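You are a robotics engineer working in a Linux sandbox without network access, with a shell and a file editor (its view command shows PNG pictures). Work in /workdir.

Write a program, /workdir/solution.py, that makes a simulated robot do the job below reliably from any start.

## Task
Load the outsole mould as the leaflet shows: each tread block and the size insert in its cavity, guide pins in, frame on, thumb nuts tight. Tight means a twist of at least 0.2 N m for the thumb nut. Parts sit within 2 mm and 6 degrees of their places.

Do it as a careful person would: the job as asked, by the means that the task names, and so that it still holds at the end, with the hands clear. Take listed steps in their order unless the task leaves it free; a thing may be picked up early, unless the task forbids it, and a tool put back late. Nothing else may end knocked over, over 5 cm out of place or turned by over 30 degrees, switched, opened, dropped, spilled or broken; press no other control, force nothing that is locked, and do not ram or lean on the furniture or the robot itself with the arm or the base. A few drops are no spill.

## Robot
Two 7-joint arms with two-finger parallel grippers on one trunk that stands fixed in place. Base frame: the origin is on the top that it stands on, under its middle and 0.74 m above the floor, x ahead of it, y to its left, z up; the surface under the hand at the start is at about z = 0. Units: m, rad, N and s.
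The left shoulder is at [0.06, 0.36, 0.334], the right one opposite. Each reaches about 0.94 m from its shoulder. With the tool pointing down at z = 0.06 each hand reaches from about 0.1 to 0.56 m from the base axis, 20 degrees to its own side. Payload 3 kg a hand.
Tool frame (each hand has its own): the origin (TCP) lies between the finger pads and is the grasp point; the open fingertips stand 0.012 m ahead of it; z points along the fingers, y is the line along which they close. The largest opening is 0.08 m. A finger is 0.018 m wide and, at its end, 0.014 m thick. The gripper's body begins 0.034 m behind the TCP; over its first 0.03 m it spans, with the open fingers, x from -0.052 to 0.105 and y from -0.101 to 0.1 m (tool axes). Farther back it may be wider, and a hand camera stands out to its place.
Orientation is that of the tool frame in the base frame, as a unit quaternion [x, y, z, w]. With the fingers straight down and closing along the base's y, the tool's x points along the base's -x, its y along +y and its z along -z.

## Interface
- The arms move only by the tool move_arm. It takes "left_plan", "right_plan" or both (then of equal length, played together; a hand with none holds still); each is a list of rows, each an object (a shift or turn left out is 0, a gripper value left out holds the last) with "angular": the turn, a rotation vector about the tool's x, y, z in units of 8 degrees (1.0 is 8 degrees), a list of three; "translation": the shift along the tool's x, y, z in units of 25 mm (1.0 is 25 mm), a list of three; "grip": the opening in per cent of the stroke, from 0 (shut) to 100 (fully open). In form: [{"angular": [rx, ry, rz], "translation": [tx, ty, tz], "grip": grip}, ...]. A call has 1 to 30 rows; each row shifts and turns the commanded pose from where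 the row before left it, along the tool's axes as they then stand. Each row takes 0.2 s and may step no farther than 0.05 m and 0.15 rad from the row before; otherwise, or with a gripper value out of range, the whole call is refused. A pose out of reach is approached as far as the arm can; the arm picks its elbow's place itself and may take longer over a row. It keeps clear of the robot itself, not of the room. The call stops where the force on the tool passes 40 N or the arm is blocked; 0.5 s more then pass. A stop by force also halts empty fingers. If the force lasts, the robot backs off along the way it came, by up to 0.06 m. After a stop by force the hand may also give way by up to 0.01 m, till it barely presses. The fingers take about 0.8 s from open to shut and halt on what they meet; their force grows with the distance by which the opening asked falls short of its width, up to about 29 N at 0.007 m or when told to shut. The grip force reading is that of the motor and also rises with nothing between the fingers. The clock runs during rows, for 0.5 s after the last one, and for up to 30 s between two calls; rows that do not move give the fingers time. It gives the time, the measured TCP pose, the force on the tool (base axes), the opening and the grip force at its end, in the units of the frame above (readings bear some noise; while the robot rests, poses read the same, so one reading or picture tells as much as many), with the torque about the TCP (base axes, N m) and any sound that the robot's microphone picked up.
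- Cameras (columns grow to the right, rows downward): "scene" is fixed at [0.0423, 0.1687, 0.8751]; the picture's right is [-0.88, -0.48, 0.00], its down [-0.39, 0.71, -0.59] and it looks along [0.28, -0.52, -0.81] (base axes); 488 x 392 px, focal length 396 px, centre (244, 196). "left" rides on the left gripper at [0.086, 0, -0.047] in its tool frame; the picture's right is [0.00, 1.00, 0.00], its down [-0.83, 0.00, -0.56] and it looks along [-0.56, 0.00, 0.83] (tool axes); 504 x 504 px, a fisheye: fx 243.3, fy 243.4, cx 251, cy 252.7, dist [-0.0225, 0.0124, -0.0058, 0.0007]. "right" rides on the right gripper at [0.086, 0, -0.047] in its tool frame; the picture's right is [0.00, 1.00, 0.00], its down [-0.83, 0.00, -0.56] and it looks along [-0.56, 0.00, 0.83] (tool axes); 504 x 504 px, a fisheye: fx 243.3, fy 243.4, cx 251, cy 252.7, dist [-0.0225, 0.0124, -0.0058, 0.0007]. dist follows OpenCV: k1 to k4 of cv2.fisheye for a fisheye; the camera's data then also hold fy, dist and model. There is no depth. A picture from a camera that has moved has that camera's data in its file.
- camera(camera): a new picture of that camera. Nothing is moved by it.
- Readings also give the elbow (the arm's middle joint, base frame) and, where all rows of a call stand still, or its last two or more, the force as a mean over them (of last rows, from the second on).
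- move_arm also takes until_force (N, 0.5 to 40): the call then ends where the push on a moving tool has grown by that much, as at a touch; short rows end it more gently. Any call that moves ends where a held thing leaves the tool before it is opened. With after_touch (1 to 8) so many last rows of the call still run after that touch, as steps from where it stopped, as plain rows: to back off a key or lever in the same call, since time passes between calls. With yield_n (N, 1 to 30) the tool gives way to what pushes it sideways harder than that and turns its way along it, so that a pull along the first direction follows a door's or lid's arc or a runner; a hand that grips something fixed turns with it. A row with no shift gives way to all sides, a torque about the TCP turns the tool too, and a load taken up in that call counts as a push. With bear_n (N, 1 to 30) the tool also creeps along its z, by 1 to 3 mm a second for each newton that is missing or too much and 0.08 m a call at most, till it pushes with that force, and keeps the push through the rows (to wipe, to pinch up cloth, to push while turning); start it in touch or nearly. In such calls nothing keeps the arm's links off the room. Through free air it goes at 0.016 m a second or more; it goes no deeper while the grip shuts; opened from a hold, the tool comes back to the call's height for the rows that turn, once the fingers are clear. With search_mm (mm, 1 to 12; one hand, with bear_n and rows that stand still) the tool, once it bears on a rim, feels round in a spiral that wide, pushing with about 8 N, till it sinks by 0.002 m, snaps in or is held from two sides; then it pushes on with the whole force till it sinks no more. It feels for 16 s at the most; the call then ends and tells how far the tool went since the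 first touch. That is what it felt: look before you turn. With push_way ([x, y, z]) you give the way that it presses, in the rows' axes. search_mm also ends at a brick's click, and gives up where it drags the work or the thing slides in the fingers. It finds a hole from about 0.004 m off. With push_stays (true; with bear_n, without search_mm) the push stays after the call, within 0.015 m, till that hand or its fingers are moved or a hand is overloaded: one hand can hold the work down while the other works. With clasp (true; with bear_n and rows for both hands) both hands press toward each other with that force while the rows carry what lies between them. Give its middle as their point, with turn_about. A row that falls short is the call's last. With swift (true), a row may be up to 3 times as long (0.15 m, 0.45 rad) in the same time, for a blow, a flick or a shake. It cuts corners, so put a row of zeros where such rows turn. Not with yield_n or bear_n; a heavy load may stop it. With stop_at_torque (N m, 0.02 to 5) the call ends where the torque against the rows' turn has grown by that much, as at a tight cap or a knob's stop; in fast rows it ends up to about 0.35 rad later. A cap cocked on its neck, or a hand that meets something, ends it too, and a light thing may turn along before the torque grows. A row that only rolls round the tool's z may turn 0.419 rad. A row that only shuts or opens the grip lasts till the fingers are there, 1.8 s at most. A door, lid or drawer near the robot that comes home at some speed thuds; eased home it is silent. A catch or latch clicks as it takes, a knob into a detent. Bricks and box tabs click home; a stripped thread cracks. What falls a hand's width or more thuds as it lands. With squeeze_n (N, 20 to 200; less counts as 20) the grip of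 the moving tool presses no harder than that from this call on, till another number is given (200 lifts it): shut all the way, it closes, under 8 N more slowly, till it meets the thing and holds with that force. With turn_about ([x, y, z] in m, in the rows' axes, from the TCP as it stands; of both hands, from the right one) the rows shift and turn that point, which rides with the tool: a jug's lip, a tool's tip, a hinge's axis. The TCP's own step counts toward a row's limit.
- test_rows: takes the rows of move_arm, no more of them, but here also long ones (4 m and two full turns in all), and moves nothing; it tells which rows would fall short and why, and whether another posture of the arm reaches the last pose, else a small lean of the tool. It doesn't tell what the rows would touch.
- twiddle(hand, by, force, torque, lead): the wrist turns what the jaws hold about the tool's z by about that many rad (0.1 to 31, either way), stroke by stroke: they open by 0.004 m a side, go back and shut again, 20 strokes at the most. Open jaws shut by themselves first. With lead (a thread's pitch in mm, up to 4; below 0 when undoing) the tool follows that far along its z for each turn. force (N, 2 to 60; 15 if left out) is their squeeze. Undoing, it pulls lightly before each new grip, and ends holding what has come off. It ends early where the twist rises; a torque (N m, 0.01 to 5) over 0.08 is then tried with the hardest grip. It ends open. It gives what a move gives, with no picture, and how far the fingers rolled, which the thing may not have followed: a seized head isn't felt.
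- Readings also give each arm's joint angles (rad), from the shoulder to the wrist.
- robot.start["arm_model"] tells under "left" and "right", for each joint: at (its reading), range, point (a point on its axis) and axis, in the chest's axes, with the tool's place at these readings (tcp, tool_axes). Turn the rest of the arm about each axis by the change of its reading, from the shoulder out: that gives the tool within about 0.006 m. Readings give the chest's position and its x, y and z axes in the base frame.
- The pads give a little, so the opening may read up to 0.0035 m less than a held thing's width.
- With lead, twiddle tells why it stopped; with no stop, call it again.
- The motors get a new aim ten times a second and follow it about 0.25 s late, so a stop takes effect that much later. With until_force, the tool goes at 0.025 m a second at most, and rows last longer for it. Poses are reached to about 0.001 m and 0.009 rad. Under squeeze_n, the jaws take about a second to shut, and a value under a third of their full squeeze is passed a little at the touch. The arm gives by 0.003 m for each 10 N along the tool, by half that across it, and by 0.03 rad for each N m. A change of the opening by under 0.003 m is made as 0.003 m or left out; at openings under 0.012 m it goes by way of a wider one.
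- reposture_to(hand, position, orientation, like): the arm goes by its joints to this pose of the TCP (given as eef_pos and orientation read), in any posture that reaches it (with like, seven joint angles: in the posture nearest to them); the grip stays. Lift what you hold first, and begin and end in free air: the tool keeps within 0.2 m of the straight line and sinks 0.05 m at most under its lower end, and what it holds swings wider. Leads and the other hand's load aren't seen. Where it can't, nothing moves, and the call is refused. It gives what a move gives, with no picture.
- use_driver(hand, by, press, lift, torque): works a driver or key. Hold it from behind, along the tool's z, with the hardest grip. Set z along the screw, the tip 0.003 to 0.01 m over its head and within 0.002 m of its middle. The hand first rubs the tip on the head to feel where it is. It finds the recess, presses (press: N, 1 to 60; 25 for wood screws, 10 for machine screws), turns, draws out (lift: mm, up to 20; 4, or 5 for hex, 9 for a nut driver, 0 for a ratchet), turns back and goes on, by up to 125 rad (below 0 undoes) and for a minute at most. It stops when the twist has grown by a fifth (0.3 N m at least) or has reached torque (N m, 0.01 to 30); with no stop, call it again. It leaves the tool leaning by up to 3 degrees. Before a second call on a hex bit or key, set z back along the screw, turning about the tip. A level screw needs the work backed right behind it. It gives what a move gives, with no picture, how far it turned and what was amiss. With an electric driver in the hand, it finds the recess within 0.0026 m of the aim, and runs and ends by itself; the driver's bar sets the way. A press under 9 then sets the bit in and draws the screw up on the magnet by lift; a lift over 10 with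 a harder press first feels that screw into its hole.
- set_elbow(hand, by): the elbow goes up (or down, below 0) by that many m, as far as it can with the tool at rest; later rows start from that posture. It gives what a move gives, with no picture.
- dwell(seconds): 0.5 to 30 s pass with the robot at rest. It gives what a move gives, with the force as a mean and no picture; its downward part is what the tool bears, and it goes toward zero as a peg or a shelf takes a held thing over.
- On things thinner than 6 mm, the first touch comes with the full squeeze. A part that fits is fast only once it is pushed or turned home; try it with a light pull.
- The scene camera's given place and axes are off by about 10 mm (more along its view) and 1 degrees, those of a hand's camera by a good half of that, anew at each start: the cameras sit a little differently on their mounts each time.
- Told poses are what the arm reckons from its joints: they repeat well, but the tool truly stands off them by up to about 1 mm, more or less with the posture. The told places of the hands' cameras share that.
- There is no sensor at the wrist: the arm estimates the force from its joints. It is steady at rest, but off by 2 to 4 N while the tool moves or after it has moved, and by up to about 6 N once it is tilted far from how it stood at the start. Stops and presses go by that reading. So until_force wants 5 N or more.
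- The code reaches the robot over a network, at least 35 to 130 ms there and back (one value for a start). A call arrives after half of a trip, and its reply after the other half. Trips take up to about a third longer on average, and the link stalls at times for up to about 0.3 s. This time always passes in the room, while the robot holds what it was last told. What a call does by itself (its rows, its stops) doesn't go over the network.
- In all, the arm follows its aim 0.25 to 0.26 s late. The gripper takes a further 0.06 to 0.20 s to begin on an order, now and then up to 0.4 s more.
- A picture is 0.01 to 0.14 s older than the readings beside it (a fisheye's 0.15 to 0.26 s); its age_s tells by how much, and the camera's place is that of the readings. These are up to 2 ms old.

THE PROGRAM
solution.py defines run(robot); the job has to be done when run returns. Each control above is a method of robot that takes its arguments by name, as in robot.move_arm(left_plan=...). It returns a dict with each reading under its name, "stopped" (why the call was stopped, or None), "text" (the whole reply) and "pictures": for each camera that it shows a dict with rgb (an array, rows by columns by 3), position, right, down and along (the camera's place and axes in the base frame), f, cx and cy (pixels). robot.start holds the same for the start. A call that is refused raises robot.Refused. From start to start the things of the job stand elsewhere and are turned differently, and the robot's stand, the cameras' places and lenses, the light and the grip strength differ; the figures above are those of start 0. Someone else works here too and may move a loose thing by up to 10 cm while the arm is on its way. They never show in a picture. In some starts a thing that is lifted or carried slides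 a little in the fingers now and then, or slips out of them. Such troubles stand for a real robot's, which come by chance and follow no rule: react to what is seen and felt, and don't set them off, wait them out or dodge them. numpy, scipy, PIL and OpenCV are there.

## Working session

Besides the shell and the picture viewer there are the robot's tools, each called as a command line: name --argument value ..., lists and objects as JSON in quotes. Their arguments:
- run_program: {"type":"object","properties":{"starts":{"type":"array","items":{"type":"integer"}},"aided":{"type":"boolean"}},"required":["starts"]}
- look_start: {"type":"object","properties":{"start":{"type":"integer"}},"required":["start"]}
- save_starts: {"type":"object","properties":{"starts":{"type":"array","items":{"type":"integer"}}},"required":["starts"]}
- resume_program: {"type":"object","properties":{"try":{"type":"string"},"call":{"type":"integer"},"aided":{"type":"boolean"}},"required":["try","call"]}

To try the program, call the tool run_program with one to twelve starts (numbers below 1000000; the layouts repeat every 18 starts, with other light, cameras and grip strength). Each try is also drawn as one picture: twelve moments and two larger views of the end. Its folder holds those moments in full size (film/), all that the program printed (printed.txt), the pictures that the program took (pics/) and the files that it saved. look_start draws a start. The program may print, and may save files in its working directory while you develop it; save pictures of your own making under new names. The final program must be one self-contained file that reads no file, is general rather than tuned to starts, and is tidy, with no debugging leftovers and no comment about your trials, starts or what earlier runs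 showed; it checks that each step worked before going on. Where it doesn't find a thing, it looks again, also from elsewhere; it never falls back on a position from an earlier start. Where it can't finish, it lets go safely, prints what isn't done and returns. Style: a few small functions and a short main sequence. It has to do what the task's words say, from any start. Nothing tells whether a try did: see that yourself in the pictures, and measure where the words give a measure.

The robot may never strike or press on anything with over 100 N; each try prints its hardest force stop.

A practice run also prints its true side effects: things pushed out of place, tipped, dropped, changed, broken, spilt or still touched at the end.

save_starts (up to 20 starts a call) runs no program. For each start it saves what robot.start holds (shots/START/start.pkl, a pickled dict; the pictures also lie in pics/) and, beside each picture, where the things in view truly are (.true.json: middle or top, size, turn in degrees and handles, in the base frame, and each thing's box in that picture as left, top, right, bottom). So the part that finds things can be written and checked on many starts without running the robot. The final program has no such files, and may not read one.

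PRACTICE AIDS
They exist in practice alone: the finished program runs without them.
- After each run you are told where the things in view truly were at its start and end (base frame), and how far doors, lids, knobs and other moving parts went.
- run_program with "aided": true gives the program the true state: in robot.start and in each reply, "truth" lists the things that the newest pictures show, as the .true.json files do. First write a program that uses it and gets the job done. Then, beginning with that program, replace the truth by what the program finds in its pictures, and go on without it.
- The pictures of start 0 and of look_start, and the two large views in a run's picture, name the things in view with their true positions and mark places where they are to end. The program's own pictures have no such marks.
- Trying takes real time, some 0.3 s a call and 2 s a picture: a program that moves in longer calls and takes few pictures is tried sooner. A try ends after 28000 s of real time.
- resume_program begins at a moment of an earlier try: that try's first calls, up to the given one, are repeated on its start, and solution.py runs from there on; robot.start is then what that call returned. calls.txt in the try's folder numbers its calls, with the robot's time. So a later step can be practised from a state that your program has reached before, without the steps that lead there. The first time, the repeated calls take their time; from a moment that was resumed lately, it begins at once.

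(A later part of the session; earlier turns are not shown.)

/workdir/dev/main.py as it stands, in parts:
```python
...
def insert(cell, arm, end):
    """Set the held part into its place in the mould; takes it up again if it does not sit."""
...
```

```bash
cd /workdir && cat src/e_cell.py src/f_search.py
```

```text
# ---------------------------------------------------------------- the workplace as the robot knows it

class Cell:
    """The robot, its latest readings and where things were last seen."""

    def __init__(self, robot):
        self.robot, self.readings = robot, dict(robot.start)
        self.rng = np.random.default_rng(0)
        self.arms = [Arm(self, name) for name in ("left", "right")]
        self.active = self.arms[1]
        self.feet = np.vstack([arm.chain.balls[arm.chain.link == 0] for arm in self.arms])
        self.mould = self.leaflet = None
        self.overview = []
        self.fillings = [cavity_part(name, colour, outline) for name, (_, colour, outline) in CAVITIES.items()]
        self.pins = [guide_pin(f"{end} guide pin", hole) for end, hole in zip(("heel", "toe"), PIN_HOLES)]
        self.frame = Part("frame", "blue", FRAME, (0, 0, 20), 0, FRAME_BULK)
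        self.nuts = [thumb_nut(f"{side} thumb nut", stud) for side, stud in zip(("far", "near"), STUDS)]
        self.parts = self.fillings + self.pins + [self.frame] + self.nuts

    def call(self, control, **arguments):
        """Use a control; tells whether a stop that was asked for ended it. Any other stop is trouble."""
        reply = getattr(self.robot, control)(**arguments)
        self.readings.update(reply)
        stopped = reply["stopped"] or ""
        trouble = "" if "asked" in stopped or "until_force" in arguments and "force" in stopped else stopped
        for arm in self.arms:
            arm.known.clear()
            if f"{arm.name} hand out of reach" in reply["text"]:
                arm.shun(arm.aim)
                arm.aim, trouble = arm.tool, f"the {arm.name} arm falls short"
            if stopped and (f"{arm.name}_plan" in arguments or arguments.get("hand") == arm.name):
                arm.aim = arm.tool
            if arm.load and (arm.gap < 3 * MM or f"({arm.name} hand): the held thing left" in stopped):
                arm.load.part.lose(arm.tool[:3, 3])
                arm.load, trouble = None, f"it slipped out of the {arm.name} hand"
                print('   SLIP at', (apply(inv(self.mould), arm.tool[:3, 3]) * 1000).round(), 'call', REC.n)  #DBG
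        if trouble:
            raise Trouble(trouble)
        return bool(stopped)

    def boxes(self):
        """What the arms have to keep clear of."""
        if self.mould is None:
            return [(shift(z=-0.3), (2, 2, 0.5)), (shift(1.0, 0, 0), (0.42, 2, 0.27))]
        leaflet, half = (self.mould @ shift(y=0.352), 0.27) if self.leaflet is None else (self.leaflet, 0.214)
        board = leaflet @ shift(y=-0.099) @ turn(X, -28) @ shift(0, 0.065, 0.15), (half, 0.065, 0.155)
        return [TABLE, board] + [(self.mould @ T, half) for T, half in NEIGHBOURS.boxes]

    def pieces(self, but=None):
        """The low things on the table as convex pieces, leaving out one part or solid."""
        things = [(MOULD, self.mould), (FITTINGS, self.mould)] + [(p.bulk, p.pose) for p in self.parts if p is not but]
        return [piece for solid, T in things if T is not None and solid is not but for piece in solid.placed(T)]

    def clearance(self, T, gap, part):
        """How far a hand at T with that gap between its fingers keeps from all that stands on the table but the part."""
        balls = hand_balls(T, gap)
        centres, radii = balls[None, :, :3], balls[:, 3]
        margins = np.where(np.arange(len(balls))[::-1] < len(HAND_BALLS), BODY_MARGIN - 2 * MM, FINGER_MARGIN)
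        room = min(box_gap(centres, radii, self.boxes()[1:] + MAST)[0] - 2 * MM,
                   ball_gap(centres, radii + margins, self.feet[None, :, :3], self.feet[:, 3])[0])
        return min(room, piece_gaps(self.pieces(part), balls).min()) if room > 0 else room

    def in_workplace(self, point):
        u, v, _ = apply(inv(self.mould), point)
        return (abs(u) < 0.5 and -0.28 < v and box_gap(point[None, None], np.zeros(1), self.boxes()[1:] + MAST)[0] > 0
                and (np.linalg.norm(self.feet[:, :3] - point, axis=1) > self.feet[:, 3] + 0.01).all())

    def on_mould(self, part):
        return part.middle is not None and bool((abs(apply(inv(self.mould), part.middle)[:2]) < (0.16, 0.075)).all())

    def stand_under(self, part, point):
        """Where a pin would stand in a stand close to a point, if the part is a pin and there is such a stand."""
        near = [self.mould @ T for T in PIN_STANDS if np.linalg.norm((apply(inv(self.mould @ T), point))[:2]) < 0.03]
        return near[0] if near and part in self.pins else None

    def kin(self, colour):
        return [part for part in self.parts if part.colour == colour and not part.done]

    def use(self, arm):
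        """Make room for an arm by sending the other to its rest."""
        if abs(arm.other.joints - arm.other.rest).max() > 0.3:
            arm.other.travel(arm.other.rest)
        self.active = arm

    def peek(self, point, distance, arms=None, yaws=range(0, 360, 30), tilts=(19, 0, 35), aslants=(19,), unlike=()):
        """Take a picture of a point from the handiest pose at that distance, from another side than some views.

        The line of sight is aslant of the fingers; the first of the tilts and of the aslants is preferred."""
        options = []
        for arm, yaw, tilt, aslant in itertools.product(arms or self.arms, yaws, tilts, aslants):
            T = turn(Z, yaw) @ turn(Y, tilt) @ DOWN
            sight = apply(T @ turn(Y, -aslant), Z)
            T[:3, 3] = point - apply(T, arm.lens[:3, 3]) - distance * sight
            likeness = max([sight @ unit(point - view.eye) for view in unlike] + [0.6])
            cost, q = arm.posture_for([T]) if likeness < 0.9 else (np.inf, None)
            if np.isfinite(cost) and arm.leeway(q, self.boxes())[0, 2] > 0.02:
                cost += 0.1 * abs(q - arm.joints).sum() + (arm is not self.active) + 8 * likeness
                options.append((cost + 0.01 * abs(tilt - tilts[0]) + 0.02 * abs(aslant - aslants[0]), arm, q))
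        for _, arm, q in sorted(options, key=lambda option: option[0])[:3]:
            with contextlib.suppress(Trouble):
                return arm.look_from(q)
        return None


def spot_pattern(view, feature, drawing, yaws):
    """The pose on the mould's top level at which a drawing (outlines and their values) best fits a picture's feature."""
    size = 3 * MM
    flat, seen, grid = rectify(view, view.rgb, np.append(view.eye[:2], PLATE_TOP), 0.5, size)
    tone = np.log(flat.clip(0) + 12) @ np.float32(feature)
    tone = cv2.GaussianBlur(np.where(seen, tone - np.median(tone[seen]), 0), (0, 0), 1)
    places = []
    for yaw in yaws:
        pattern = np.zeros((121, 121), np.float32)
        for outline, value in drawing:
            corners = outline @ turn(Z, yaw)[:2, :2].T * MM / size + 60
            cv2.fillPoly(pattern, [np.round(corners * 16).astype(np.int32)], value, shift=4)
        plate = abs(pattern)
        match, mean, square = (cv2.matchTemplate(t, k / plate.sum(), cv2.TM_CCORR) for t, k in (
            (tone, pattern - plate * pattern.sum() / plate.sum()), (tone, plate), (tone ** 2, plate)))
        match /= np.sqrt((square - mean ** 2).clip(0) + 0.02)
        row, column = np.unravel_index(match.argmax(), match.shape)
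        places.append((match.max(), shift(*grid[row + 60, column + 60, :2]) @ turn(Z, yaw)))
    return max(places, key=lambda place: place[0])[1]


def spot_mould(view, yaws):
    """The mould's pose in one picture, by the pattern of its dark cavities, and how well it fits."""
    T = spot_pattern(view, (1 / 3,) * 3, [(PLATE, 1)] + [(c[2], -1) for c in CAVITIES.values()], yaws)
    sight = (view.eye - T[:3, 3]) / view.eye[2]
    fits = [fit(MOULD, shift(*sight * rise) @ T, [view], (8, 8, 8, 1, 1, 2), (5, 4, 3, 2, 1.5))
            for rise in np.array([0, -5, 5, -10, 10, -15, 15]) * MM]
    return max(fits, key=lambda f: f[1])


def spot_frame(views):
    """The frame's pose, by its blue rails in the first of the views, and how well it fits them all."""
    T = spot_pattern(views[0], (-1, 0, 1), [(oblong(330, 160), -1), (PLATE, 1), (OPENING, -1)], range(0, 360, 3))
    sight = (views[0].eye - T[:3, 3]) / views[0].eye[2]
    for slack, leans in (((5, 5, 2, 1, 0.5, 2), [(0, 0)]), ((5, 5, 5, 4, 2, 2), itertools.product((0, 8, -8, 16, -16), (0, 6, -6)))):
        fits = [fit(FRAME, shift(*sight * (z - 12) * MM + 12 * MM * Z) @ T @ turn(X, roll) @ turn(Y, pitch), views, slack, (6, 4, 3, 2, 1.5))
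                for roll, pitch in leans for z in (0, 12, 24, 36)]
        best = max(fits, key=lambda f: f[1])
        if best[1] > 0.7:
            break
    return best


def level(T, z=0.0):
    return shift(T[0, 3], T[1, 3], z) @ turn(Z, heading(T))


def find_mould(cell):
    for arm in cell.arms:
        arm.move(shift(-0.06, 0, max(0.36 - arm.aim[2, 3], 0)) @ arm.aim)
    for y in (-0.2, 0.2, -0.45, 0.0, 0.45):
        view = cell.peek(np.array([0.28, y, 0]), 0.4)
        T, share = spot_mould(view, range(0, 360, 4)) if view else (None, 0)
        if share > 0.5:
            cell.mould = level(T)
            return
    raise Trouble("the mould is not to be seen")


def calibrate(cell, arm):
    """Work out how the arm's camera truly sits, from pictures of the mould taken from several sides."""
    corners = raised(oblong(0.2, 0.1), PLATE_TOP)
    seen, x = [], np.zeros(9)

    def mould(x):
        return cell.mould @ nudge([x[6], x[7], 0, 0, 0, x[8]])

    def misses(x):
        return np.concatenate([(apply(told @ nudge(x[:6]), local) - apply(mould(x), corners)).ravel()
                               for told, local in seen] + [0.03 * x])

    for yaw, distance, along in ((0, 0.24, -0.08), (90, 0.19, 0.12), (180, 0.19, -0.08), (-90, 0.19, 0.12)):
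        points = (apply(cell.mould, np.array([-u * arm.chain.side, 0, PLATE_TOP])) for u in (along, 0.0, 0.1))
        view = next(filter(None, (cell.peek(p, distance, [arm], (yaw, yaw - 30, yaw + 30)) for p in points)), None)
        T, share = spot_mould(view, heading(cell.mould) + np.array([-2, 0, 2])) if view else (None, 0)
        print('   view', yaw, round(share, 2))  #DBG
        if share > 0.5:
            seen.append((view.told, apply(inv(view.pose) @ T, corners)))
            x = least_squares(misses, x, x_scale=0.01).x
            arm.mount = nudge(x[:6])
    if len(seen) < 2:
        raise Trouble(f"the {arm.name} camera does not see the mould")
    print(arm.name, len(seen), 'mount', (x * 1000).round(1), 'rms', (misses(x).std() * 1000).round(2))  #DBG
    cell.mould = mould(x)
    print('mould', cell.mould[:2, 3] * 1000, heading(cell.mould))  #DBG


# ---------------------------------------------------------------- finding the parts

def sightings(cell, views):
    """Patches that may be loose parts, each as the nearest view shows it: colour, point, view."""
    found, kept = [], []
    for view in views:
        found += [(*patch, view) for patch in patches(view, np.append(view.eye[:2], 10 * MM), 0.85 * view.eye[2])]
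    fixed = LEAFLET.placed(cell.leaflet) + NEIGHBOURS.placed(cell.mould) + FITTINGS.placed(cell.mould)[2:4]
    for colour, point, view in sorted(found, key=lambda f: np.linalg.norm(f[1] - f[2].eye)):
        hiding = fixed + (MOULD.placed(cell.mould) if colour in ("grey", "black") else [])
        if (cell.in_workplace(point) and not crosses(hiding, point[None], view.eye)[0]
                and all(colour != other[0] or np.linalg.norm(point - other[1]) > 0.015 for other in kept)):
            kept.append((colour, point, view))
    return kept


def explained(cell, colour, point, view):
    """Whether the line of sight through a point meets a known part of that colour."""
    return any(np.linalg.norm(np.cross(unit(point - view.eye), part.middle - point)) < 0.016
               for part in cell.parts if part.colour == colour and part.pose is not None)


def assign(cell, part, T):
    """Note a part's pose; what was thought to lie there is somewhere else."""
    lowest = part.solid.lowest(T)
    part.pose = shift(z=-lowest) @ T if lowest < 2.5 * MM else T
    for other in cell.kin(part.colour):
        if other is not part and other.pose is not None and np.linalg.norm(other.middle - part.middle) < 0.014:
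            other.pose = None


def notice(cell, views):
    """Note the blocks that stand plainly on the table in the views; gives the other patches, likeliest first."""
    tried = []
    for colour, point, view in sightings(cell, views):
        if cell.kin(colour) and not explained(cell, colour, point, view):
            tried.append((*recognise(cell.kin(colour), point, view), (colour, point, view)))
    noted, puzzles, pieces = set(), [], cell.pieces()
    for share, T, part, sighting in best(tried, None):
        _, point, view = sighting
        if share > 0.7 and upright(T) and not (part.round or part in noted) and not crosses(pieces, point[None], view.eye)[0]:
            assign(cell, part, T)
            noted.add(part)
            print(f'   noticed {part.name} {share:.2f}', (apply(inv(cell.mould), part.middle) * 1000).round(), truth_of(part, T))  #DBG
        else:
            puzzles.append(sighting)
    return puzzles


def all_round(cell, point, distance):
    """Slanting views of a point from three sides."""
    views = []
    for _ in range(3):
        views += filter(None, [cell.peek(point, distance, tilts=(0, 14, 28, 42, -20), aslants=(36, 52, 12), unlike=views)])
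    return views


def bare(cell, view, earlier=None):
    """A view that shows only the edges which nothing known explains."""
    known = [(MOULD, cell.mould), (MOULD, shift(z=-6 * MM) @ cell.mould), (FITTINGS, cell.mould)]
    known += [(part.solid, part.pose) for part in cell.parts if part.pose is not None]
    known += [(FRAME, shift(z=-8 * MM) @ cell.frame.pose)] if cell.frame.pose is not None else []
    return view.without(known, earlier)


def appraise(cell, part, T, views):
    """How well a part at a pose fits the views; less if it would float or lie inside something, or has the wrong colour."""
    points, middle, pieces = apply(T, part.solid.points), apply(T, part.solid.centre if part.round else part.core), cell.pieces(part)
    views = [view.behind(pieces, middle, 0.04) for view in views]
    share, T, _ = settle(part, T, views, freedom(part), reaches=(1.5,))
    balls, inner = np.pad(points, ((0, 0), (0, 1))), middle + 0.5 * (points - middle)
    tints = np.concatenate([view.sample(view.tint, view.project(inner)[None])[0, view.shows(inner)] for view in views])
    floats = min(piece_gaps(pieces, balls).min(), points[:, 2].min()) > 4 * MM
    sunk = piece_gaps(pieces, balls[points[:, 2] > points[:, 2].mean()]).min() < -2 * MM or points[:, 2].min() < -3 * MM
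    tinted = tints.sum() / max(len(tints), 1) / (0.9 if part in cell.pins else 0.55)
    return share * min(tinted, 1) ** 2 - 0.15 * (floats or sunk), T, part


def identify(cell, parts, point, views):
    """Note which of the parts, all of one colour, the views show near a point."""
    stand = cell.stand_under(parts[0], point)
    fits = [] if stand is None else [(np.median([in_stand(parts[0], stand, view)[0] for view in views]), stand, parts[0])]
    views = [bare(cell, view).tinted(parts[0].colour) for view in views]
    fits += [appraise(cell, part, T, views) for part in parts for _, T, _ in puzzle_out(part, point, views)]
    share, T, part = best(fits, 1)[0]
    print(f'   examined {part.name} {share:.2f} slant {slant(T):.0f}', (apply(inv(cell.mould) @ T, part.solid.centre) * 1000).round(1), len(views), truth_of(part, T), 'call', REC.n)  #DBG
    if share > (0.37 if part in cell.pins else 0.48):
        assign(cell, part, T)


def examine(cell, parts, point):
    """Look closely from several sides for one of the parts near a point."""
    point = np.append(point[:2], PLATE_TOP)
    views = all_round(cell, point, 0.16)
    if views[1:]:
        identify(cell, parts, point, views)


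def on_top(cell, point, view):
    """A point near the table, or where the line of sight to it meets what lies on the mould or frame."""
    hidden = crosses(cell.pieces(), point[None], view.eye)[0]
    return point + hidden * (view.eye - point) * 0.014 / (view.eye[2] - point[2])


def clear_up(cell, puzzles, wanted):
    """Examine the patches that may be one of the wanted parts."""
    for colour, point, view in puzzles:
        lost = [part for part in cell.kin(colour) if part.pose is None]
        if set(lost) & set(wanted) and not explained(cell, colour, point, view):
            examine(cell, lost, on_top(cell, point, view))


def glance(cell, part, point):
    """Look for a part round a point."""
    if part is cell.frame:
        views = all_round(cell, point * [1, 1, 0], 0.22)
        T, share = max([spot_frame(views[i:] + views[:i]) for i in range(len(views))] + [(part.pose, 0.5)], key=lambda f: f[1])
        print('   frame', round(share, 2), T is not None and (fmt(inv(cell.mould) @ T), truth_of(part, T)))  #DBG
        part.pose = T
    elif part in cell.pins:
        examine(cell, [part], point)
    else:
        clear_up(cell, notice(cell, filter(None, [cell.peek(point * [1, 1, 0], 0.25)])), [part])


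def odd_spots(cell, part, pairs, compare):
    """Where views show edges of a part's colour that nothing known explains, nor their earlier views if compared."""
    spots, points = [], []
    for view, earlier in pairs:
        view = bare(cell, view, earlier if compare else None).tinted(part.colour)
        view.screens = view.screens + LEAFLET.placed(cell.leaflet) + NEIGHBOURS.placed(cell.mould)
        spots += [(plainness, on_top(cell, point, view)) for plainness, point in oddities(view, 0.8 * view.eye[2])]
    for _, point in best(spots, None):
        if cell.in_workplace(point) and all(np.linalg.norm(point - other) > 0.03 for other in points):
            points.append(point)
    print('   spots', [(apply(inv(cell.mould), p)[:2] * 1000).round().astype(int).tolist() for p in points[:6]], 'call', REC.n)  #DBG
    return points


def hunt(cell, part):
    """Look over the whole table again: first at what is new since the survey, then at all that is unexplained."""
    pairs = []
    for earlier in cell.overview:
        with contextlib.suppress(Trouble):
            pairs.append((earlier.again(), earlier))
    puzzles = notice(cell, [view for view, _ in pairs])
    for compare in (True, False):
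        for point in odd_spots(cell, part, pairs, compare)[:4] if part.pose is None else ():
            if part.pose is None:
                examine(cell, [part], point)
        clear_up(cell, puzzles * compare, [part])


def find(cell, part):
    """Make sure of where a part is: look round where it was last, then all over the table, then from elsewhere."""
    if part.pose is None and part.last is not None:
        if cell.frame.pose is not None and not cell.frame.done and np.linalg.norm(part.last - cell.frame.middle) < 0.18:
            glance(cell, cell.frame, cell.frame.middle)
        glance(cell, part, part.last)
    if part.pose is None and part is not cell.frame:
        hunt(cell, part)
    for u, v in LOOKOUTS:
        if part.pose is None:
            glance(cell, part, apply(cell.mould, np.array([u, v, 0])))
    if part.pose is None:
        part.stuck, part.last = part.last is None, None
        raise Trouble("it is not to be seen")


def survey(cell):
    """Find everything on the table."""
    cell.overview = views = [view for view in (cell.peek(apply(cell.mould, np.array([u, v, 0])), 0.28) for u, v in LOOKOUTS) if view]
    cell.leaflet = max((fit(LEAFLET, cell.mould @ shift(u, 0.352), views, (8, 8, 0, 0, 0, 2), (6, 4, 2.5, 1.5))
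                        for u in np.arange(-0.1, 0.101, 0.01)), key=lambda f: f[1])[0]
    T, share = spot_frame([min(views, key=lambda view: np.linalg.norm(view.eye - apply(cell.mould, 0.16 * Y)))])
    print('frame', round(share, 2), as_six(inv(cell.mould) @ T) * 1000, 'leaflet', as_six(inv(cell.mould) @ cell.leaflet) * 1000)  #DBG
    cell.frame.pose = T if share > 0.5 else None
    for pin, stand in zip(cell.pins, PIN_STANDS):
        pin.pose = cell.mould @ stand
    clear_up(cell, notice(cell, views), cell.fillings + cell.nuts)
    for part in cell.parts:
        with contextlib.suppress(Trouble):
            find(cell, part)
        part.stuck = False
```

```bash
cd /workdir && cat src/g_handling.py; cat build.sh; cat dev/harness.py | head -120
```

```text
# ---------------------------------------------------------------- planning how to hold and move a part

TILTS = (0, 15, -12, 28, -22, 38, 48)
TOPPLE = 30


class Hold(NamedTuple):
    """A way to grip a part: the tool's pose in the part's frame, the width gripped and how poor a way it is.

    Where shutting the fingers draws the part over, `outcome` is the hold that this ends in."""
    tool: np.ndarray
    width: float
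    cost: float
    outcome: tuple = None


def hand_pose(point, yaw, tilt):
    """The tool at a point, fingers down but for a tilt about the closing line (camera up when above 0)."""
    return shift(*point) @ turn(Z, yaw) @ DOWN @ turn(Y, tilt)


def touching(T, point):
    """The tool turned as at T with the lowest spot of its shut fingertips on a point."""
    tips = apply(T, FINGERTIPS)
    return shift(*point - tips[tips[:, 2] < tips[:, 2].min() + 1.5 * MM].mean(0)) @ T


def hold_on(part, floor, yaw, tilt, aside=0.0):
    """A grip from the top, with the fingertips above a floor and aside by a share of the way to the part's end."""
    points = np.vstack([part.solid.corners, part.solid.points])
    x, y, _ = (points[points[:, 2] > floor] @ turn(Z, yaw)[:3, :3]).T
    along = (x.min() + x.max()) / 2 + aside * (np.ptp(x) / 2 - 2 * MM)
    waist, y = np.ptp(y[abs(x - along) < 4 * MM]), y[abs(x - along) < 9 * MM]
    dip = 5 * MM * np.cos(np.radians(tilt)) + 9 * MM * np.sin(np.radians(abs(tilt)))
    T = turn(Z, yaw) @ hand_pose((along, (y.min() + y.max()) / 2, floor + dip), 0, tilt) @ shift(z=-7 * MM)
    cost = 0.3 * (np.ptp(y) > np.ptp(x) + MM) + 0.6 * (yaw % 90 > 0) + abs(tilt) / 25
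    return Hold(T, np.ptp(y), cost + abs(aside) * (9 - 8 * waist / np.ptp(y)))


def holds(part, yaw_step=90):
    """The ways to grip a part from its top, best first; only square ones serve to put it in its place."""
    ways = itertools.product(range(0, 360, 360 if part.round else yaw_step), TILTS)
    return sorted((hold_on(part, part.floor, *way) for way in ways), key=lambda hold: hold.cost)


def cramped_holds(part):
    """Grips for a tight corner: near the part's end, or begun off centre with the fingers wide open."""
    ways = itertools.product((part.floor, 3 * MM), range(0, 360, 360 if part.round else 8), range(-28, 61, 8),
                             (0, 0.5, -0.5, 0.8, -0.8, 1, -1))
    return [Hold(hold.tool @ shift(y=by), hold.width + 2 * abs(by), hold.cost + abs(by) / 0.02, hold)
            for hold in (hold_on(part, *way) for way in ways) if hold.width < STROKE - SPREAD
            for by in np.array([0, -0.5, 0.5]) * (STROKE - SPREAD - hold.width)]


def alike(part, T):
    """The poses that are as good as T."""
    return [T @ turn(Z, yaw) for yaw in range(0, 360, 20 if part.round and upright(T) else 360)]


class Reach(NamedTuple):
    """A way to a part: its cost, the part's pose, and the tool's pose and the posture where the approach begins."""
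    cost: float = np.inf
    at: np.ndarray = None
    hover: np.ndarray = None
    posture: np.ndarray = None
    sweep: float = 0


def cheapest(*ways):
    return min(ways, key=lambda way: way[0])


def reach(cell, arm, part, hold, poses, lift=LIFT):
    """The best way for an arm to hold a part at one of the poses."""
    best = Reach()
    for at in poses:
        T = at @ hold.tool
        room = cell.clearance(T, hold.width + SPREAD, part)
        if room < 0.5 * MM or not np.isfinite(arm.posture_for([T])[0]):
            continue
        near = shift(z=lift) @ T
        outward = unit(min((T[:3, 3] * [1, 1, 0] - foot for foot in (0, arm.chain.foot, arm.other.chain.foot)), key=np.linalg.norm))
        for extra, hover in ((0, near @ shift(z=-0.05)), (0.3, shift(*0.045 * outward + 0.02 * Z) @ near)):
            cost, q = arm.posture_for([hover, near, T])
            best = cheapest(best, Reach(cost + extra + 0.6 * MM / room, at, hover, q))
            if cost < 1:
                break
    return best


def turning(cell, arm, part, hold):
    """The best way for an arm to hold a nut on its stud with room to turn it to and fro."""
    poses = [cell.mould @ part.place @ turn(Z, -yaw) for yaw in range(0, 720, 15)]
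    free = 2 * [cell.clearance(at @ hold.tool, hold.width + SPREAD, part) > 0.5 * MM
                and np.isfinite(arm.posture_for([at @ hold.tool])[0]) for at in poses[:24]]
    best = Reach()
    for steps in (12, 9, 6, 3):
        for first in range(0, 24, 1 + steps // 6):
            if all(free[first:first + steps + 1]) and 4 / steps < best.cost:
                near = shift(z=LIFT) @ poses[first] @ hold.tool
                stroke = [at @ hold.tool for at in poses[first:first + steps:2] + [poses[first + steps]]]
                cost, q = arm.posture_for([near @ shift(z=-0.05), near] + stroke)
                best = cheapest(best, Reach(cost + 4 / steps, poses[first], near @ shift(z=-0.05), q, 15 * steps))
    return best


def finishes(cell, part):
    """The arms and holds that can set a part in its place, cheapest first: cost, arm, hold, reach."""
    ways = []
    for hold, arm in itertools.product(holds(part), cell.arms):
        if hold.cost < min([way[0] for way in ways], default=np.inf) + (0 if part in cell.nuts else 1):
            goal = cell.mould @ part.place
            end = turning(cell, arm, part, hold) if part in cell.nuts else reach(cell, arm, part, hold, alike(part, goal))
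            ways.append((hold.cost + end.cost, arm, hold, end))
    return sorted((way for way in ways if np.isfinite(way[0])), key=lambda way: way[0])


def direct_plan(cell, part, start, ways, limit):
    """The best plan under a cost limit that takes a part from a pose to its place: cost, arm, hold, both reaches."""
    best = (limit,)
    for cost, arm, hold, end in ways:
        if cost + 0.4 < best[0]:
            begin = reach(cell, arm, part, hold, alike(part, start))
            best = cheapest(best, (cost + begin.cost + 0.2 * (arm is not cell.active), arm, hold, begin, end))
    return best[1:]


def set_down(part, tool):
    """The most upright pose in which a part, held with the tool at a pose in its frame, can be left at the origin."""
    poses = DOWN @ turn(Y, np.arange(-28, 69 if part.colour == "steel" else 61)) @ inv(tool)
    T = poses[poses[:, 2, 2].argmax()]
    if part.colour == "steel" and slant(T) > 4:
        T = poses[abs(poses[:, 2, 2]).argmin()]
    hand = (hand_balls(T @ tool, 0) @ [0, 0, 1, -1]).min()
    return shift(*-apply(T, part.solid.centre) * [1, 1, 0] - min(part.solid.lowest(T), hand - 3.5 * MM) * Z) @ T


def odd_holds(part, at, cramped):
    """The ways to grip a part that is not upright; the cheap ones let it be turned far toward upright."""
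    axis, core, points, found = at[:3, 2], apply(at, part.core), apply(at, part.solid.points), []
    highest = points[:, 2].max() - 5 * MM if cramped else core[2] - 2 * MM
    for yaw, tilt, rise, aside in itertools.product(range(0, 360, 10 if cramped else 30), (-25, -22, -15, 0, 15, 30, 45),
                                                    *(((0, 4, 8, 13, 19), (0, 8, -8)) if cramped else ((0, 4, 8), (0,)))):
        T = hand_pose(core, np.degrees(np.arctan2(axis[1], axis[0])) + yaw, tilt) @ shift(aside * MM, 0, -3 * MM)
        tips = (hand_balls(T, 0) @ [0, 0, 1, -1])[:16].min()
        raise_by = max(points[:, 2].min() + 0.6 * MM - tips, 0) + rise * MM
        T = shift(z=raise_by) @ T
        x, y, z = apply(inv(T), points).T
        between = (abs(x) < 9 * MM) & (z < 12 * MM)
        if between.any() and tips + raise_by < highest and np.ptp(y[between]) < STROKE - SPREAD:
            x, y, z = x[between], y[between], z[between]
            tool = inv(at) @ T @ shift(y=(y.min() + y.max()) / 2)
            gain = (slant(at) - slant(set_down(part, tool))) / min(slant(at), 80)
            skew = abs(np.sin(np.radians(2 * yaw))) * np.hypot(*axis[:2])
            cost = 3 * (1 - gain) + skew + abs(tilt) / 200 + rise / 6
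            found.append(Hold(tool, np.ptp(y), cost / (1 + 2 * cramped) + abs(aside) / 8 + cramped * squint(x, y, z) / (2 * MM)))
    return found


def squint(x, y, z):
    """How far the spots at which two pads would touch some points (in the tool's axes) are from facing each other."""
    one, other = (np.column_stack([x, z])[abs(y - side) < 1 * MM] for side in (y.min(), y.max()))
    return np.linalg.norm(one[:, None] - other, axis=-1).min()


def grips(part, at, cramped=False):
    """The ways to lift a part from a pose, however it then sits in the fingers, best first: hold, turnover."""
    if upright(at):
        found = [(hold, np.eye(4)) for hold in (cramped_holds(part) if cramped else holds(part, 15))]
    else:
        found = [(hold, over) for over in part.turnovers for hold in odd_holds(part, at @ over, cramped)]
    return sorted(found, key=lambda grip: grip[0].cost)


def pickups(cell, part, at, options):
    """The arms and those of the grips that can lift a part from a pose, cheapest first: cost, arm, hold, reach."""
    ways = []
    for (hold, over), arm in itertools.product(options, cell.arms):
        if hold.cost < min([way[0] for way in ways], default=np.inf) + 0.6:
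            begin = reach(cell, arm, part, hold, alike(part, at @ over))
            ways += [(hold.cost + begin.cost, arm, hold, begin)] * bool(np.isfinite(begin.cost))
    return sorted(ways, key=lambda way: way[0])


def free_spots(cell, part):
    """Places on the table with room round them, away from where the part lies but on its way to the mould."""
    spots = apply(cell.mould, np.array([(u, v, 0.01) for u in np.arange(-0.36, 0.37, 0.03) for v in np.arange(-0.15, 0.2, 0.03)]))
    pieces = cell.pieces() + NEIGHBOURS.placed(cell.mould) + (FRAME.placed(cell.frame.pose) if cell.frame.pose is not None else [])
    room = np.array([piece_gaps(pieces, np.append(spot, 0)[None]).min() for spot in spots])
    goal = apply(cell.mould, part.place[:3, 3])
    way = np.linalg.norm(spots - part.middle, axis=1) + np.linalg.norm(spots - goal, axis=1) - 4 * room.clip(0, 0.08)
    return [spots[i] * [1, 1, 0] for i in np.argsort(way) if room[i] > 0.045]


def landings(cell, part, arm, hold, limit):
    """The reaches under a cost limit by which an arm can set a held part down on a free spot."""
    lying = set_down(part, hold.tool)
    for spot, yaw in itertools.product(free_spots(cell, part)[:60], range(0, 360, 45)):
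        end = reach(cell, arm, part, hold, [shift(*spot) @ turn(Z, yaw) @ lying])
        if end.cost < limit:
            yield end


def relay_plan(cell, part, ways, cramped):
    """A plan that moves a part to a free spot, if possible a handy one for its next move: arm, hold, both reaches."""
    starts = pickups(cell, part, part.pose, grips(part, part.pose, cramped))[:6]
    for slack, (_, arm, hold, begin) in itertools.product((1.2, 2.5, np.inf), starts):
        lying = set_down(part, (hold.outcome or hold).tool)
        further = grips(part, lying)[:6] if slant(lying) > TOPPLE else []
        for end in landings(cell, part, arm, hold.outcome or hold, slack + 0.5):
            if further:
                handy = any(way[3].cost < slack for way in pickups(cell, part, end.at, further))
            else:
                handy = not ways or direct_plan(cell, part, level(end.at), ways, ways[0][0] + slack + 0.2)
            if handy or slack == np.inf:
                return arm, hold, begin, end
    return ()
#!/bin/bash
# build.sh [main-file]: dev build (src + recording harness);  build.sh final: the self-contained file
cd /workdir
if [ "$1" = final ]; then cat src/[a-y]_*.py src/z_main.py | grep -v '#DBG' > solution.py; exit; fi
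cat src/[a-y]_*.py ${1:-src/z_main.py} > dev/main.py
cat > solution.py <<'S'
import sys
sys.path.insert(0,'/workdir/dev')
from harness import run
S
import pickle,time,shutil,traceback,sys
import numpy as np
class Rec:
    def __init__(s,robot):
        s._r=robot; s.start=robot.start; s.Refused=robot.Refused; s._f=open('calls.pkl','wb'); pickle.dump(robot.start,s._f); s.n=0; s.real=0; s.states={}; s.dir='.'; s.truth=robot.start.get('truth'); s.clock=0
    def __getattr__(s,name):
        def f(**kw):
            t=time.time(); s.n+=1
            try: o=getattr(s._r,name)(**kw)
            except s.Refused as e:
                pickle.dump((name,kw,str(e)),s._f); print('   REFUSED',s.n,name,e); raise
            finally: s.real+=time.time()-t
            pickle.dump((name,kw,dict(o)),s._f); s._f.flush()
            if 'truth' in o: s.truth=o['truth']
            s.clock=o.get('clock',s.clock)
            return o
        return f
def state_of(cell):
    return dict(overview=[(v.again.func.__self__.name,v.again.args[0],v.n) for v in cell.overview],mould=cell.mould,leaflet=cell.leaflet,active=cell.active.name,parts={p.name:{k:v for k,v in vars(p).items() if k in('pose','done','last')} for p in cell.parts},
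                arms={a.name:dict(mount=a.mount,aim=a.aim) for a in cell.arms})
def restore(cell,s):
    cell.mould,cell.leaflet=s['mould'],s['leaflet']
    for p in cell.parts: vars(p).update(s['parts'][p.name])
    for a in cell.arms:
        vars(a).update(s['arms'][a.name])
        if a.name==s['active']: cell.active=a
def restore_overview(cell,s,calls,main):
    import functools
    for name,q,n in s.get('overview',[]):
        arm=cell.arms[name=='right']; v=main.View(calls[n-1][2]['pictures'][name],arm.mount); v.n=n; v.again=functools.partial(arm.look_from,q); cell.overview.append(v)
def checkpoint(rec,cell):
    rec.states[rec.n]=state_of(cell); pickle.dump(rec.states,open(rec.dir+'/states.pkl','wb'))
def resumed(robot,r,main):
    d,n=open('/workdir/dev/resume.txt').read().split()[:2]; n=int(n); d='/workdir/runs/'+d
    st,calls=load(d); now=dict(robot.start); r.start=st; r._f.seek(0); r._f.truncate(); pickle.dump(st,r._f)
    for c in calls[:n]: pickle.dump(c,r._f)
    r.n=n; cell=main.Cell(r)
    for c in calls[:n]:
        if c[0]!='camera' and isinstance(c[2],dict): cell.readings.update(c[2])
    cell.readings.update(now); old=pickle.load(open(d+'/states.pkl','rb')); r.states={k:v for k,v in old.items() if k<=n}; restore(cell,old[n]); restore_overview(cell,old[n],calls,main); main.carry_on(cell)
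def run(robot):
    shutil.copy('/workdir/dev/main.py','main_used.py')
    import main
    np.set_printoptions(precision=2,suppress=True,linewidth=200)
    r=Rec(robot); t=time.time(); main.REC=r
    out=sys.stdout; sys.stdout=open('log.txt','w',buffering=1)
    try: main.run(r) if robot.start.get('clock',1)==0 else resumed(robot,r,main)
    except Exception: traceback.print_exc(file=sys.stdout)
    finally:
        sys.stdout.close(); sys.stdout=out
        print(''.join(open('log.txt').readlines()[-2:])[-300:],'real %.0f s, in calls %.0f s'%(time.time()-t,r.real))
class Refused(Exception): pass
class Done(BaseException): pass
def load(d):
    f=open(d+'/calls.pkl','rb'); start=pickle.load(f); calls=[]
    while True:
        try: calls.append(pickle.load(f))
        except Exception: return start,calls
class Replay:
    Refused=Refused
    def __init__(s,d,upto=10**9): s.start,s.calls=load(d); s.n=0; s.states={}; s.dir=d; s.upto=upto; s.truth=s.start.get('truth'); s.clock=0
    def __getattr__(s,name):
        def f(**kw):
            if s.n>=min(len(s.calls),s.upto): raise Done()
            nm,k,o=s.calls[s.n]; s.n+=1
            if nm!=name: print('replay diverged at',s.n,nm,name); raise Done()
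            if isinstance(o,str): raise Refused(o)
            s.truth=o.get('truth',s.truth); s.clock=o.get('clock',s.clock); return o
        return f
```

```bash
cd /workdir && for d in runs/031_*; do echo $d; tail -n 3 $d/printed.txt | cut -c1-200; done; cat dev/nut_tail.py; cat src/c_vision.py
```

```text
runs/031_start36
end call 490 t 870
Not done: far thumb nut, near thumb nut
 real 1203 s, in calls 1133 s
runs/031_start44
end call 576 t 1060
Not done: toe guide pin, frame, far thumb nut, near thumb nut
 real 1376 s, in calls 1198 s
runs/031_start47
end call 505 t 932
Not done: far thumb nut, near thumb nut
 real 1222 s, in calls 1155 s
runs/031_start48
end call 503 t 813
Not done: frame, far thumb nut, near thumb nut
 real 1086 s, in calls 991 s
runs/031_start50
end call 550 t 1012
Not done: far thumb nut, near thumb nut
 real 1360 s, in calls 1260 s
runs/031_start51
end call 954 t 2018
Not done: toe guide pin, frame, far thumb nut, near thumb nut
 real 2524 s, in calls 2131 s
def nut_truth(cell, arm, goal):
    arm.look(); t=[t for t in REC.truth if isinstance(t,dict) and 'nut' in t['name'] and np.linalg.norm(np.array(t['centre'][:2])-goal[:2,3])<.01]
    return (t[0]['yaw'], t[0]['centre'][2]) if t else None
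def screw_on(cell, arm, end):
    part, hold, _ = arm.load
    goal = line_up(cell, arm, end)
    sweep=end.sweep//45*45
    start_thread(arm, goal, sweep)
    part.pose, part.stuck = end.at, True
    angle, turned = sweep, 0
    now=lambda: (30 - heading(inv(goal) @ arm.tool @ inv(hold.tool))) % 360 - 30
    while turned<2750:
        turned += angle
        height = max(THREAD - 1.5 * MM - PITCH * turned / 360, 0)
        arm.grip(hold.width + SPREAD)
        stroke(arm, goal, hold.tool, angle, 0, height)
        arm.grip(0); g0=arm.gap
        if turned>1950:
            a=nut_truth(cell,arm,goal)
        s=stroke(arm, goal, hold.tool, 0, sweep, height, stop_at_torque=TIGHT); angle=now()
        if turned>1950:
            b=nut_truth(cell,arm,goal); print(f'   stroke {turned:.0f} +{angle:.0f}', s, round(g0*1000,1), round(arm.gap * 1000, 1), arm.reading('grasp_force'), a, b, arm.reading('ft_torque'))
            if s and a and b and abs((a[0]-b[0]+180)%360-180)<6: break
    for rep in range(2):
      for sign in (1,):
        R=[]
        for closed in (0,1):
            arm.grip(hold.width + SPREAD); stroke(arm, goal, hold.tool, angle, 0, 0)
            if closed: arm.grip(0)
            r=[]
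            for a in range(0,48,4):
                arm.move(goal @ turn(Z,-a-4) @ hold.tool, rest=1); r.append((arm.reading('ft_torque')[2],arm.gap*1000))
            angle=48; R.append(np.array(r))
        print('   open ',R[0][:,0],'\n   shut ',R[1][:,0],'\n   diff ',R[1][:,0]-R[0][:,0],'\n   gap  ',R[1][:,1],nut_truth(cell,arm,goal))
    for tq,step in ((0.3,4),(0.3,15),(0.4,4),(0.5,4),(0.22,4)):
      for closed in (0,1):
        arm.grip(hold.width + SPREAD); stroke(arm, goal, hold.tool, angle, 0, 0)
        if closed: arm.grip(0)
        s=arm.move(*(goal @ turn(Z, -a) @ hold.tool for a in np.arange(step,46,step)), rest=2, stop_at_torque=tq); angle=now()
        print('   test',tq,step,closed,s,round(angle),round(arm.gap*1000,1),arm.reading('ft_torque'),nut_truth(cell,arm,goal) if closed else '')
    arm.grip(hold.width + SPREAD); stroke(arm, goal, hold.tool, angle, 0, 0)
    part.done=True
def run(robot):
    cell = Cell(robot)
    find_mould(cell)
    for arm in cell.arms[::-1]:
        calibrate(cell, arm)
    survey(cell)
    load(cell, cell.frame)
    load(cell, cell.nuts[1])
    stand_clear(cell)


# ---------------------------------------------------------------- pictures

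NORMALS = circle(1, corners=16)[:8]


def vivid(colours):
    """Colours with their hue made to count for more than their brightness."""
    return CHROMA * colours - (CHROMA - 1) * colours.mean(-1, keepdims=True)


class View:
    """One picture, the camera's pose and what stands between the camera and the scene."""

    def __init__(self, picture, mount=np.eye(4)):
        axes = np.column_stack([picture["right"], picture["down"], picture["along"]])
        self.told = pose(Rotation.from_matrix(axes).as_matrix(), picture["position"])
        self.pose = self.told @ mount
        self.screens = []
        self.rgb = picture["rgb"].astype(np.float32)
        self.light = (self.rgb / 255) ** GAMMA
        self.focal = np.array([picture["f"], picture.get("fy", picture["f"])])
        self.middle = np.array([picture["cx"], picture["cy"]])
        self.dist = picture.get("dist")

    def ridges(self):
        """For each of the NORMALS and each pixel, how plainly an edge runs across that normal there."""
        tone = vivid(cv2.GaussianBlur(np.log(self.rgb + 12), (0, 0), 1.0))
        right, down = np.gradient(tone, axis=(1, 0))
        across = np.array([np.sqrt(dot(slope, slope)) for slope in (x * right + y * down for x, y in NORMALS.tolist())])
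        return np.sqrt((across - np.roll(across, 4, 0)).clip(0))

    @property
    def eye(self):
        return self.pose[:3, 3]

    def project(self, points):
        c = (points - self.eye) @ self.pose[:3, :3]
        r = np.hypot(c[..., 0], c[..., 1]) + 1e-12
        a = np.arctan2(r, c[..., 2])
        bent = np.tan(a.clip(0, 1.5)) if self.dist is None else a * np.polyval([*self.dist[::-1], 1], a.clip(0, 1.5) ** 2)
        return self.middle + self.focal * c[..., :2] * (bent / r)[..., None]

    def sample(self, image, pixels):
        pixels = pixels.astype(np.float32)
        return cv2.remap(image, pixels[..., 0], pixels[..., 1], cv2.INTER_CUBIC)

    def shows(self, points):
        """Which points lie in the picture with nothing known in front of them."""
        pixels = self.project(points)
        seen = ((pixels > 6) & (pixels < np.array(self.rgb.shape[1::-1]) - 7)).all(-1)
        if self.dist is not None:
            seen &= np.linalg.norm(pixels - self.middle, axis=-1) < 1.04 * self.focal[0]
        seen[seen] = ~crosses(self.screens, points[seen], self.eye)
        return seen

    def behind(self, pieces, point, radius):
        """The same view, knowing of those of the pieces that may hide something round a point."""
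        view = copy.copy(self)
        sight = np.column_stack([np.linspace(point, self.eye, 20), np.linspace(radius, 0.01, 20)])
        view.screens = self.screens + list(itertools.compress(pieces, piece_gaps(pieces, sight) < 0))
        return view

    def edges(self, solid, T):
        """The solid's visible edge points, their pixels, the edges' normals in the picture and their weights."""
        points, ways, weight = solid.edges(apply(inv(T), self.eye))
        seen = self.shows(apply(T, points))
        points, ways, weight = points[seen], ways[seen], weight[seen]
        pixels = self.project(apply(T, points))
        along = unit(self.project(apply(T, points + ways * 0.1 * MM)) - pixels)
        return points, pixels, along[:, ::-1] * [1, -1], weight

    def without(self, things, earlier=None):
        """The same view less the ridges of known things (solids and poses) and of an earlier view from the same pose."""
        view, known = copy.copy(self), np.zeros(self.ridges.shape, np.uint8)
        for solid, T in things:
            _, pixels, normals, _ = self.edges(solid, T)
            known[(abs(normals @ NORMALS.T).argmax(1), *pixels.round().astype(int).T[::-1])] = 1
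        view.ridges = self.ridges * (maximum_filter(known, (5, 7, 7), mode="wrap") == 0)
        if earlier:
            view.ridges *= maximum_filter(earlier.ridges, (3, 5, 5), mode="wrap") < 0.75 * self.ridges
        return view

    def blurred(self, size):
        """The same view with its ridges spread over that many pixels and nothing known to hide them."""
        view = copy.copy(self)
        view.screens = []
        view.ridges = np.array([cv2.GaussianBlur(cv2.dilate(r, np.ones((size, size))), (0, 0), size / 4) for r in self.ridges])
        return view

    def tinted(self, colour):
        """The same view with only the ridges in and round its `tint`, the pixels of a colour."""
        view = copy.copy(self)
        view.tint = cv2.medianBlur(hues(self.rgb)[colour].astype(np.uint8), 3)
        view.ridges = self.ridges * cv2.dilate(view.tint, np.ones((7, 7)))
        return view

    def find_edges(self, pixels, normals, reach):
        """How far along each normal the plainest edge lies (px), and its contrast."""
        steps = np.arange(-reach - 1, reach + 1.01, 0.25)
        line = self.sample(self.light, pixels[:, None] + steps[:, None] * normals[:, None])
        change = np.linalg.norm(vivid(line[:, 4:] - line[:, :-4]), axis=-1)
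        contrast = (change / (np.linalg.norm(line[:, 4:] + line[:, :-4], axis=-1) / 2 + DARK))[:, 1:-1]
        before, at, after, steps = change[:, :-2], change[:, 1:-1], change[:, 2:], steps[3:-3]
        peak = (at >= before) & (at > after)
        best = np.arange(len(at)), (peak * np.sqrt(contrast) * np.exp(-0.5 * (steps / reach) ** 2)).argmax(1)
        fine = 0.125 * (before - after)[best] / np.minimum((before - 2 * at + after)[best], -1e-9)
        return steps[best[1]] + fine.clip(-0.2, 0.2), (contrast * peak)[best]

    def meet(self, solid, T, lag, reach):
        """The solid's edge points, the picture's edges next to them, their normals, weights and sureness."""
        points, pixels, normals, weight = self.edges(solid, T)
        offset, contrast = self.find_edges(pixels + lag, normals, reach) if len(points) else np.zeros((2, 0))
        return points, pixels + lag + offset[:, None] * normals, normals, weight, (contrast / FAINT - 0.5).clip(0, 1)


def fit(solid, T, views, slack, reaches=(4, 2.5, 1.5), about=np.eye(4)):
    """Move a solid till its edges meet those in the views; slack (mm, degrees) is its freedom in the frame `about`.

    Several views may disagree by a pixel or so. Gives the pose and the share of the edges that were met."""
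    slack = np.append(np.multiply(slack, np.repeat([MM, np.pi / 180], 3)), [0.4 * (len(views) > 1)] * 2 * len(views))
    free, x, share = np.flatnonzero(slack), np.zeros(len(slack)), 0.0

    def moved(x):
        return T @ about @ nudge(x[:6]) @ inv(about)

    def misses(x):
        now = moved(x)
        return np.concatenate([dot(view.project(apply(now, points)) + lag - found, normals)
                               for view, lag, (points, found, normals, *_) in zip(views, x[6:].reshape(-1, 2), met)])

    for reach in reaches:
        met = [view.meet(solid, moved(x), lag, reach) for view, lag in zip(views, x[6:].reshape(-1, 2))]
        weights, sure = (np.concatenate([m[i] for m in met]) for i in (3, 4))
        if len(weights) < 12:
            return T, 0.0
        J = np.column_stack([(misses(x + 1e-6 * e) - misses(x)) / 1e-6 for e in np.eye(len(x))[free]])
        for _ in range(3):
            miss = misses(x)
            w = weights * sure / (1 + (miss / (0.25 * reach)) ** 2) ** 2
            H = J.T @ (J * w[:, None]) + np.diag(slack[free] ** -2.0)
            x[free] -= np.linalg.solve(H, J.T @ (w * miss) + x[free] / slack[free] ** 2)
        share = np.average(sure * np.exp(-0.5 * (misses(x) / 0.6) ** 2), weights=weights)
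    return moved(x), share


def rectify(view, image, point, half, size):
    """An image of the view laid on a level square round a point (rows along y), which of it shows, and its points."""
    steps = np.arange(-half, half + 1e-9, size)
    grid = point + np.stack([*np.meshgrid(steps, steps), np.zeros((len(steps),) * 2)], -1)
    return view.sample(image, view.project(grid)), view.shows(grid), grid


def hues(rgb):
    """For each of the parts' colours, which pixels may have it; steel shows by its glints."""
    red, green, blue = np.moveaxis(np.log(rgb.clip(0) + 12), -1, 0)
    warm, yellow = red - green, green - blue
    plain = (abs(warm) < 0.2) & (abs(yellow) < 0.25)
    glints = plain & (cv2.morphologyEx(cv2.GaussianBlur(green, (0, 0), 1), cv2.MORPH_TOPHAT, np.ones((9, 9))) > GLINT)
    return {"brass": (yellow > 0.42) & (abs(warm - 0.17) < 0.22), "orange": (yellow > 0.35) & (warm > 0.45),
            "black": plain, "grey": plain, "steel": maximum_filter(glints, 9)}


def patches(view, point, half):
    """The colours and middles of the part-sized patches round a point, on the level of that point."""
    size = 1.5 * MM
    flat, seen, grid = rectify(view, view.rgb, point, half + 0.04, size)
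    flat = cv2.medianBlur(flat.clip(0), 5)
    darker = cv2.morphologyEx(np.log(flat[..., 0] + 12), cv2.MORPH_BLACKHAT, np.ones((35, 35)))
    masks = hues(flat)
    masks.update(black=masks["black"] & (darker > 0.85), grey=masks["grey"] & (darker > 0.22) & (darker < 0.9))
    del masks["steel"]
    found = []
    for colour, mask in masks.items():
        mask = cv2.morphologyEx((mask & seen).astype(np.uint8), cv2.MORPH_CLOSE, np.ones((3, 3)))
        if colour == "brass":
            mask = binary_fill_holes(mask).astype(np.uint8)
        depth = cv2.GaussianBlur(cv2.distanceTransform(mask, cv2.DIST_L2, 5), (0, 0), 1.5) * size
        peaks = (depth == cv2.dilate(depth, np.ones((15, 15)))) & (depth < 24 * MM)
        peaks &= depth > (5.5 if colour == "brass" else 8) * MM
        points, weights = grid[depth > 3 * MM], depth[depth > 3 * MM]
        for peak in grid[peaks]:
            for _ in range(3):
                near = np.linalg.norm(points - peak, axis=-1) < 0.024
                peak = np.average(points[near], 0, weights[near])
            if abs(peak - point).max() < half:
                found.append((colour, peak))
    return found


def oddities(view, half):
    """The points on the table below a view round which it shows many ridges: plainness, point."""
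    flat, seen, grid = rectify(view, (view.ridges.max(0) - 0.22).clip(0, 0.1), np.append(view.eye[:2], 12 * MM), half, 2 * MM)
    scores = cv2.GaussianBlur(flat * seen, (0, 0), 6)
    peaks = seen & (scores == maximum_filter(scores, 17)) & (scores > 0.004)
    return list(zip(scores[peaks], grid[peaks]))


def trace(part, poses, views, shifts, keep, stride=1):
    """Those of the poses at which a part's edges lie best on the views' ridges, each after its best shift: score, pose, part."""
    middle, guesses = apply(poses[0], part.solid.centre), []
    lags = [np.unique((view.project(middle + shifts) - view.project(middle)).round().astype(int) @ [1, view.rgb.shape[1]],
                      return_inverse=True) for view in views]
    for T in poses:
        scores, total = 0, 12.0 / stride
        for view, (lag, which) in zip(views, lags):
            _, pixels, normals, weight = (values[::stride] for values in view.edges(part.solid, T))
            places = np.ravel_multi_index((abs(normals @ NORMALS.T).argmax(1), *pixels.round().astype(int).T[::-1]), view.ridges.shape)
            scores += (weight.astype(np.float32) @ view.ridges.take(places[:, None] + lag, mode="clip"))[which]
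            total += weight.sum()
        guesses.append((scores.max() / total, shift(*shifts[scores.argmax()]) @ T, part))
    return best(guesses, keep)


def settle(part, T, views, slack=(3, 3, 0.7, 0.5, 0.5, 6), **options):
    """Fit a part with its freedom given in level axes through its middle: share of the edges met, pose, part."""
    return *fit(part.solid, T, views, slack, about=inv(T) @ shift(*apply(T, part.solid.centre)), **options)[::-1], part


def best(guesses, count):
    return sorted(guesses, key=lambda guess: -guess[0])[:count]


def lattice(step, *reaches):
    """The points of a grid within the ellipsoid of those reaches."""
    points = np.array(list(itertools.product(*(np.arange(-reach, reach + 1e-9, step) for reach in reaches))))
    return points[np.linalg.norm(points / np.maximum(reaches, 1e-9), axis=1) < 1.45]


def recognise(parts, point, view):
    """The part standing flat that best explains the patch at a point: share of the edges met, pose, part."""
    guesses = [guess for part in parts for guess in trace(
        part, [shift(*point - 10 * MM * Z) @ turn(Z, yaw) @ side for side in part.sides for yaw in range(0, 360, 360 if part.round else 12)],
        [view], lattice(2, 6, 6, 0) * MM, 8)]
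    return max((settle(part, T, [view]) for _, T, part in best(guesses, 8)), key=lambda f: f[0] + 0.05 * upright(f[1]))


def in_stand(pin, stand, view):
    """Fit a pin that stands in a stand, going by the plainer edges of the stand: share, pose, pin."""
    T = fit(STAND, stand, [view], (3, 3, 0.3, 0, 0, 0.3), (5, 3, 1.5))[0]
    view = view.behind(STAND.placed(T), T[:3, 3], 0.04)
    return best([settle(pin, shift(*by) @ T, [view], (1, 1, 0.1, 0, 0, 0), reaches=(1.5, 1.5)) for by in lattice(1, 1, 1, 0) * MM], 1)[0]


def attitudes(part, point):
    """Poses in which a part may have come to lie near a point; a pin stands or lies level on something."""
    centred = shift(*-part.solid.centre)
    if part.colour == "steel":
        return [shift(*point[:2], z * MM) for z in (0, 4, 20)] + [
            shift(*point[:2], z * MM) @ turn(Z, yaw) @ turn(Y, 90) @ centred for z in (5, 25, 29) for yaw in range(0, 180, 10)]
    return [shift(*point) @ turn(Z, way) @ turn(Y, lean) @ turn(Z, yaw) @ centred for lean in range(0, 181, 18)
            for way in np.linspace(0, 360, int(20 * np.sin(np.radians(lean))) + 1, endpoint=False)
            for yaw in range(0, 360, 360 if part.round else 20)]


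def freedom(part):
    """In which of the six ways a part's pose may differ from its attitudes."""
    return np.array([1, 1, 0, 0, 0, 1] if part.colour == "steel" else [1] * 6)


def puzzle_out(part, point, views):
    """The poses that best fit a part lying anyhow near a point, from coarse to fine: share, pose, part."""
    free = freedom(part)
    guesses = trace(part, attitudes(part, point), [view.blurred(5) for view in views], lattice(3.5, *free[:3] * (28, 28, 14)) * MM, 40, 3)
    poses = [shift(*middle) @ nudge([0, 0, 0, *wobble]) @ shift(*-middle) @ T for _, T, _ in guesses
             for middle in [apply(T, part.solid.centre)] for wobble in np.radians(lattice(8, *free[3:] * 8))]
    guesses = trace(part, poses, [view.blurred(3) for view in views], lattice(1.5, *free[:3] * 4.5) * MM, 12, 2)
    return [settle(part, T, views, free * (3, 3, 3, 10, 10, 10), reaches=(5, 4, 2.5, 1.5)) for _, T, _ in guesses]
```

```bash
cd /workdir && sed -i "s/if k in('pose','done','last')/if k in('pose','done','last','turned')/" dev/harness.py && ./build.sh && python -c "import sys; sys.path.insert(0,'dev'); import main" && df -h /workdir | tail -1 && free -m
```

```text
/dev/vda        252G  9.5G   72G  12% /
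               total        used        free      shared  buff/cache   available
Mem:            3987         387        3182          13         651        3599
Swap:              0           0           0
```

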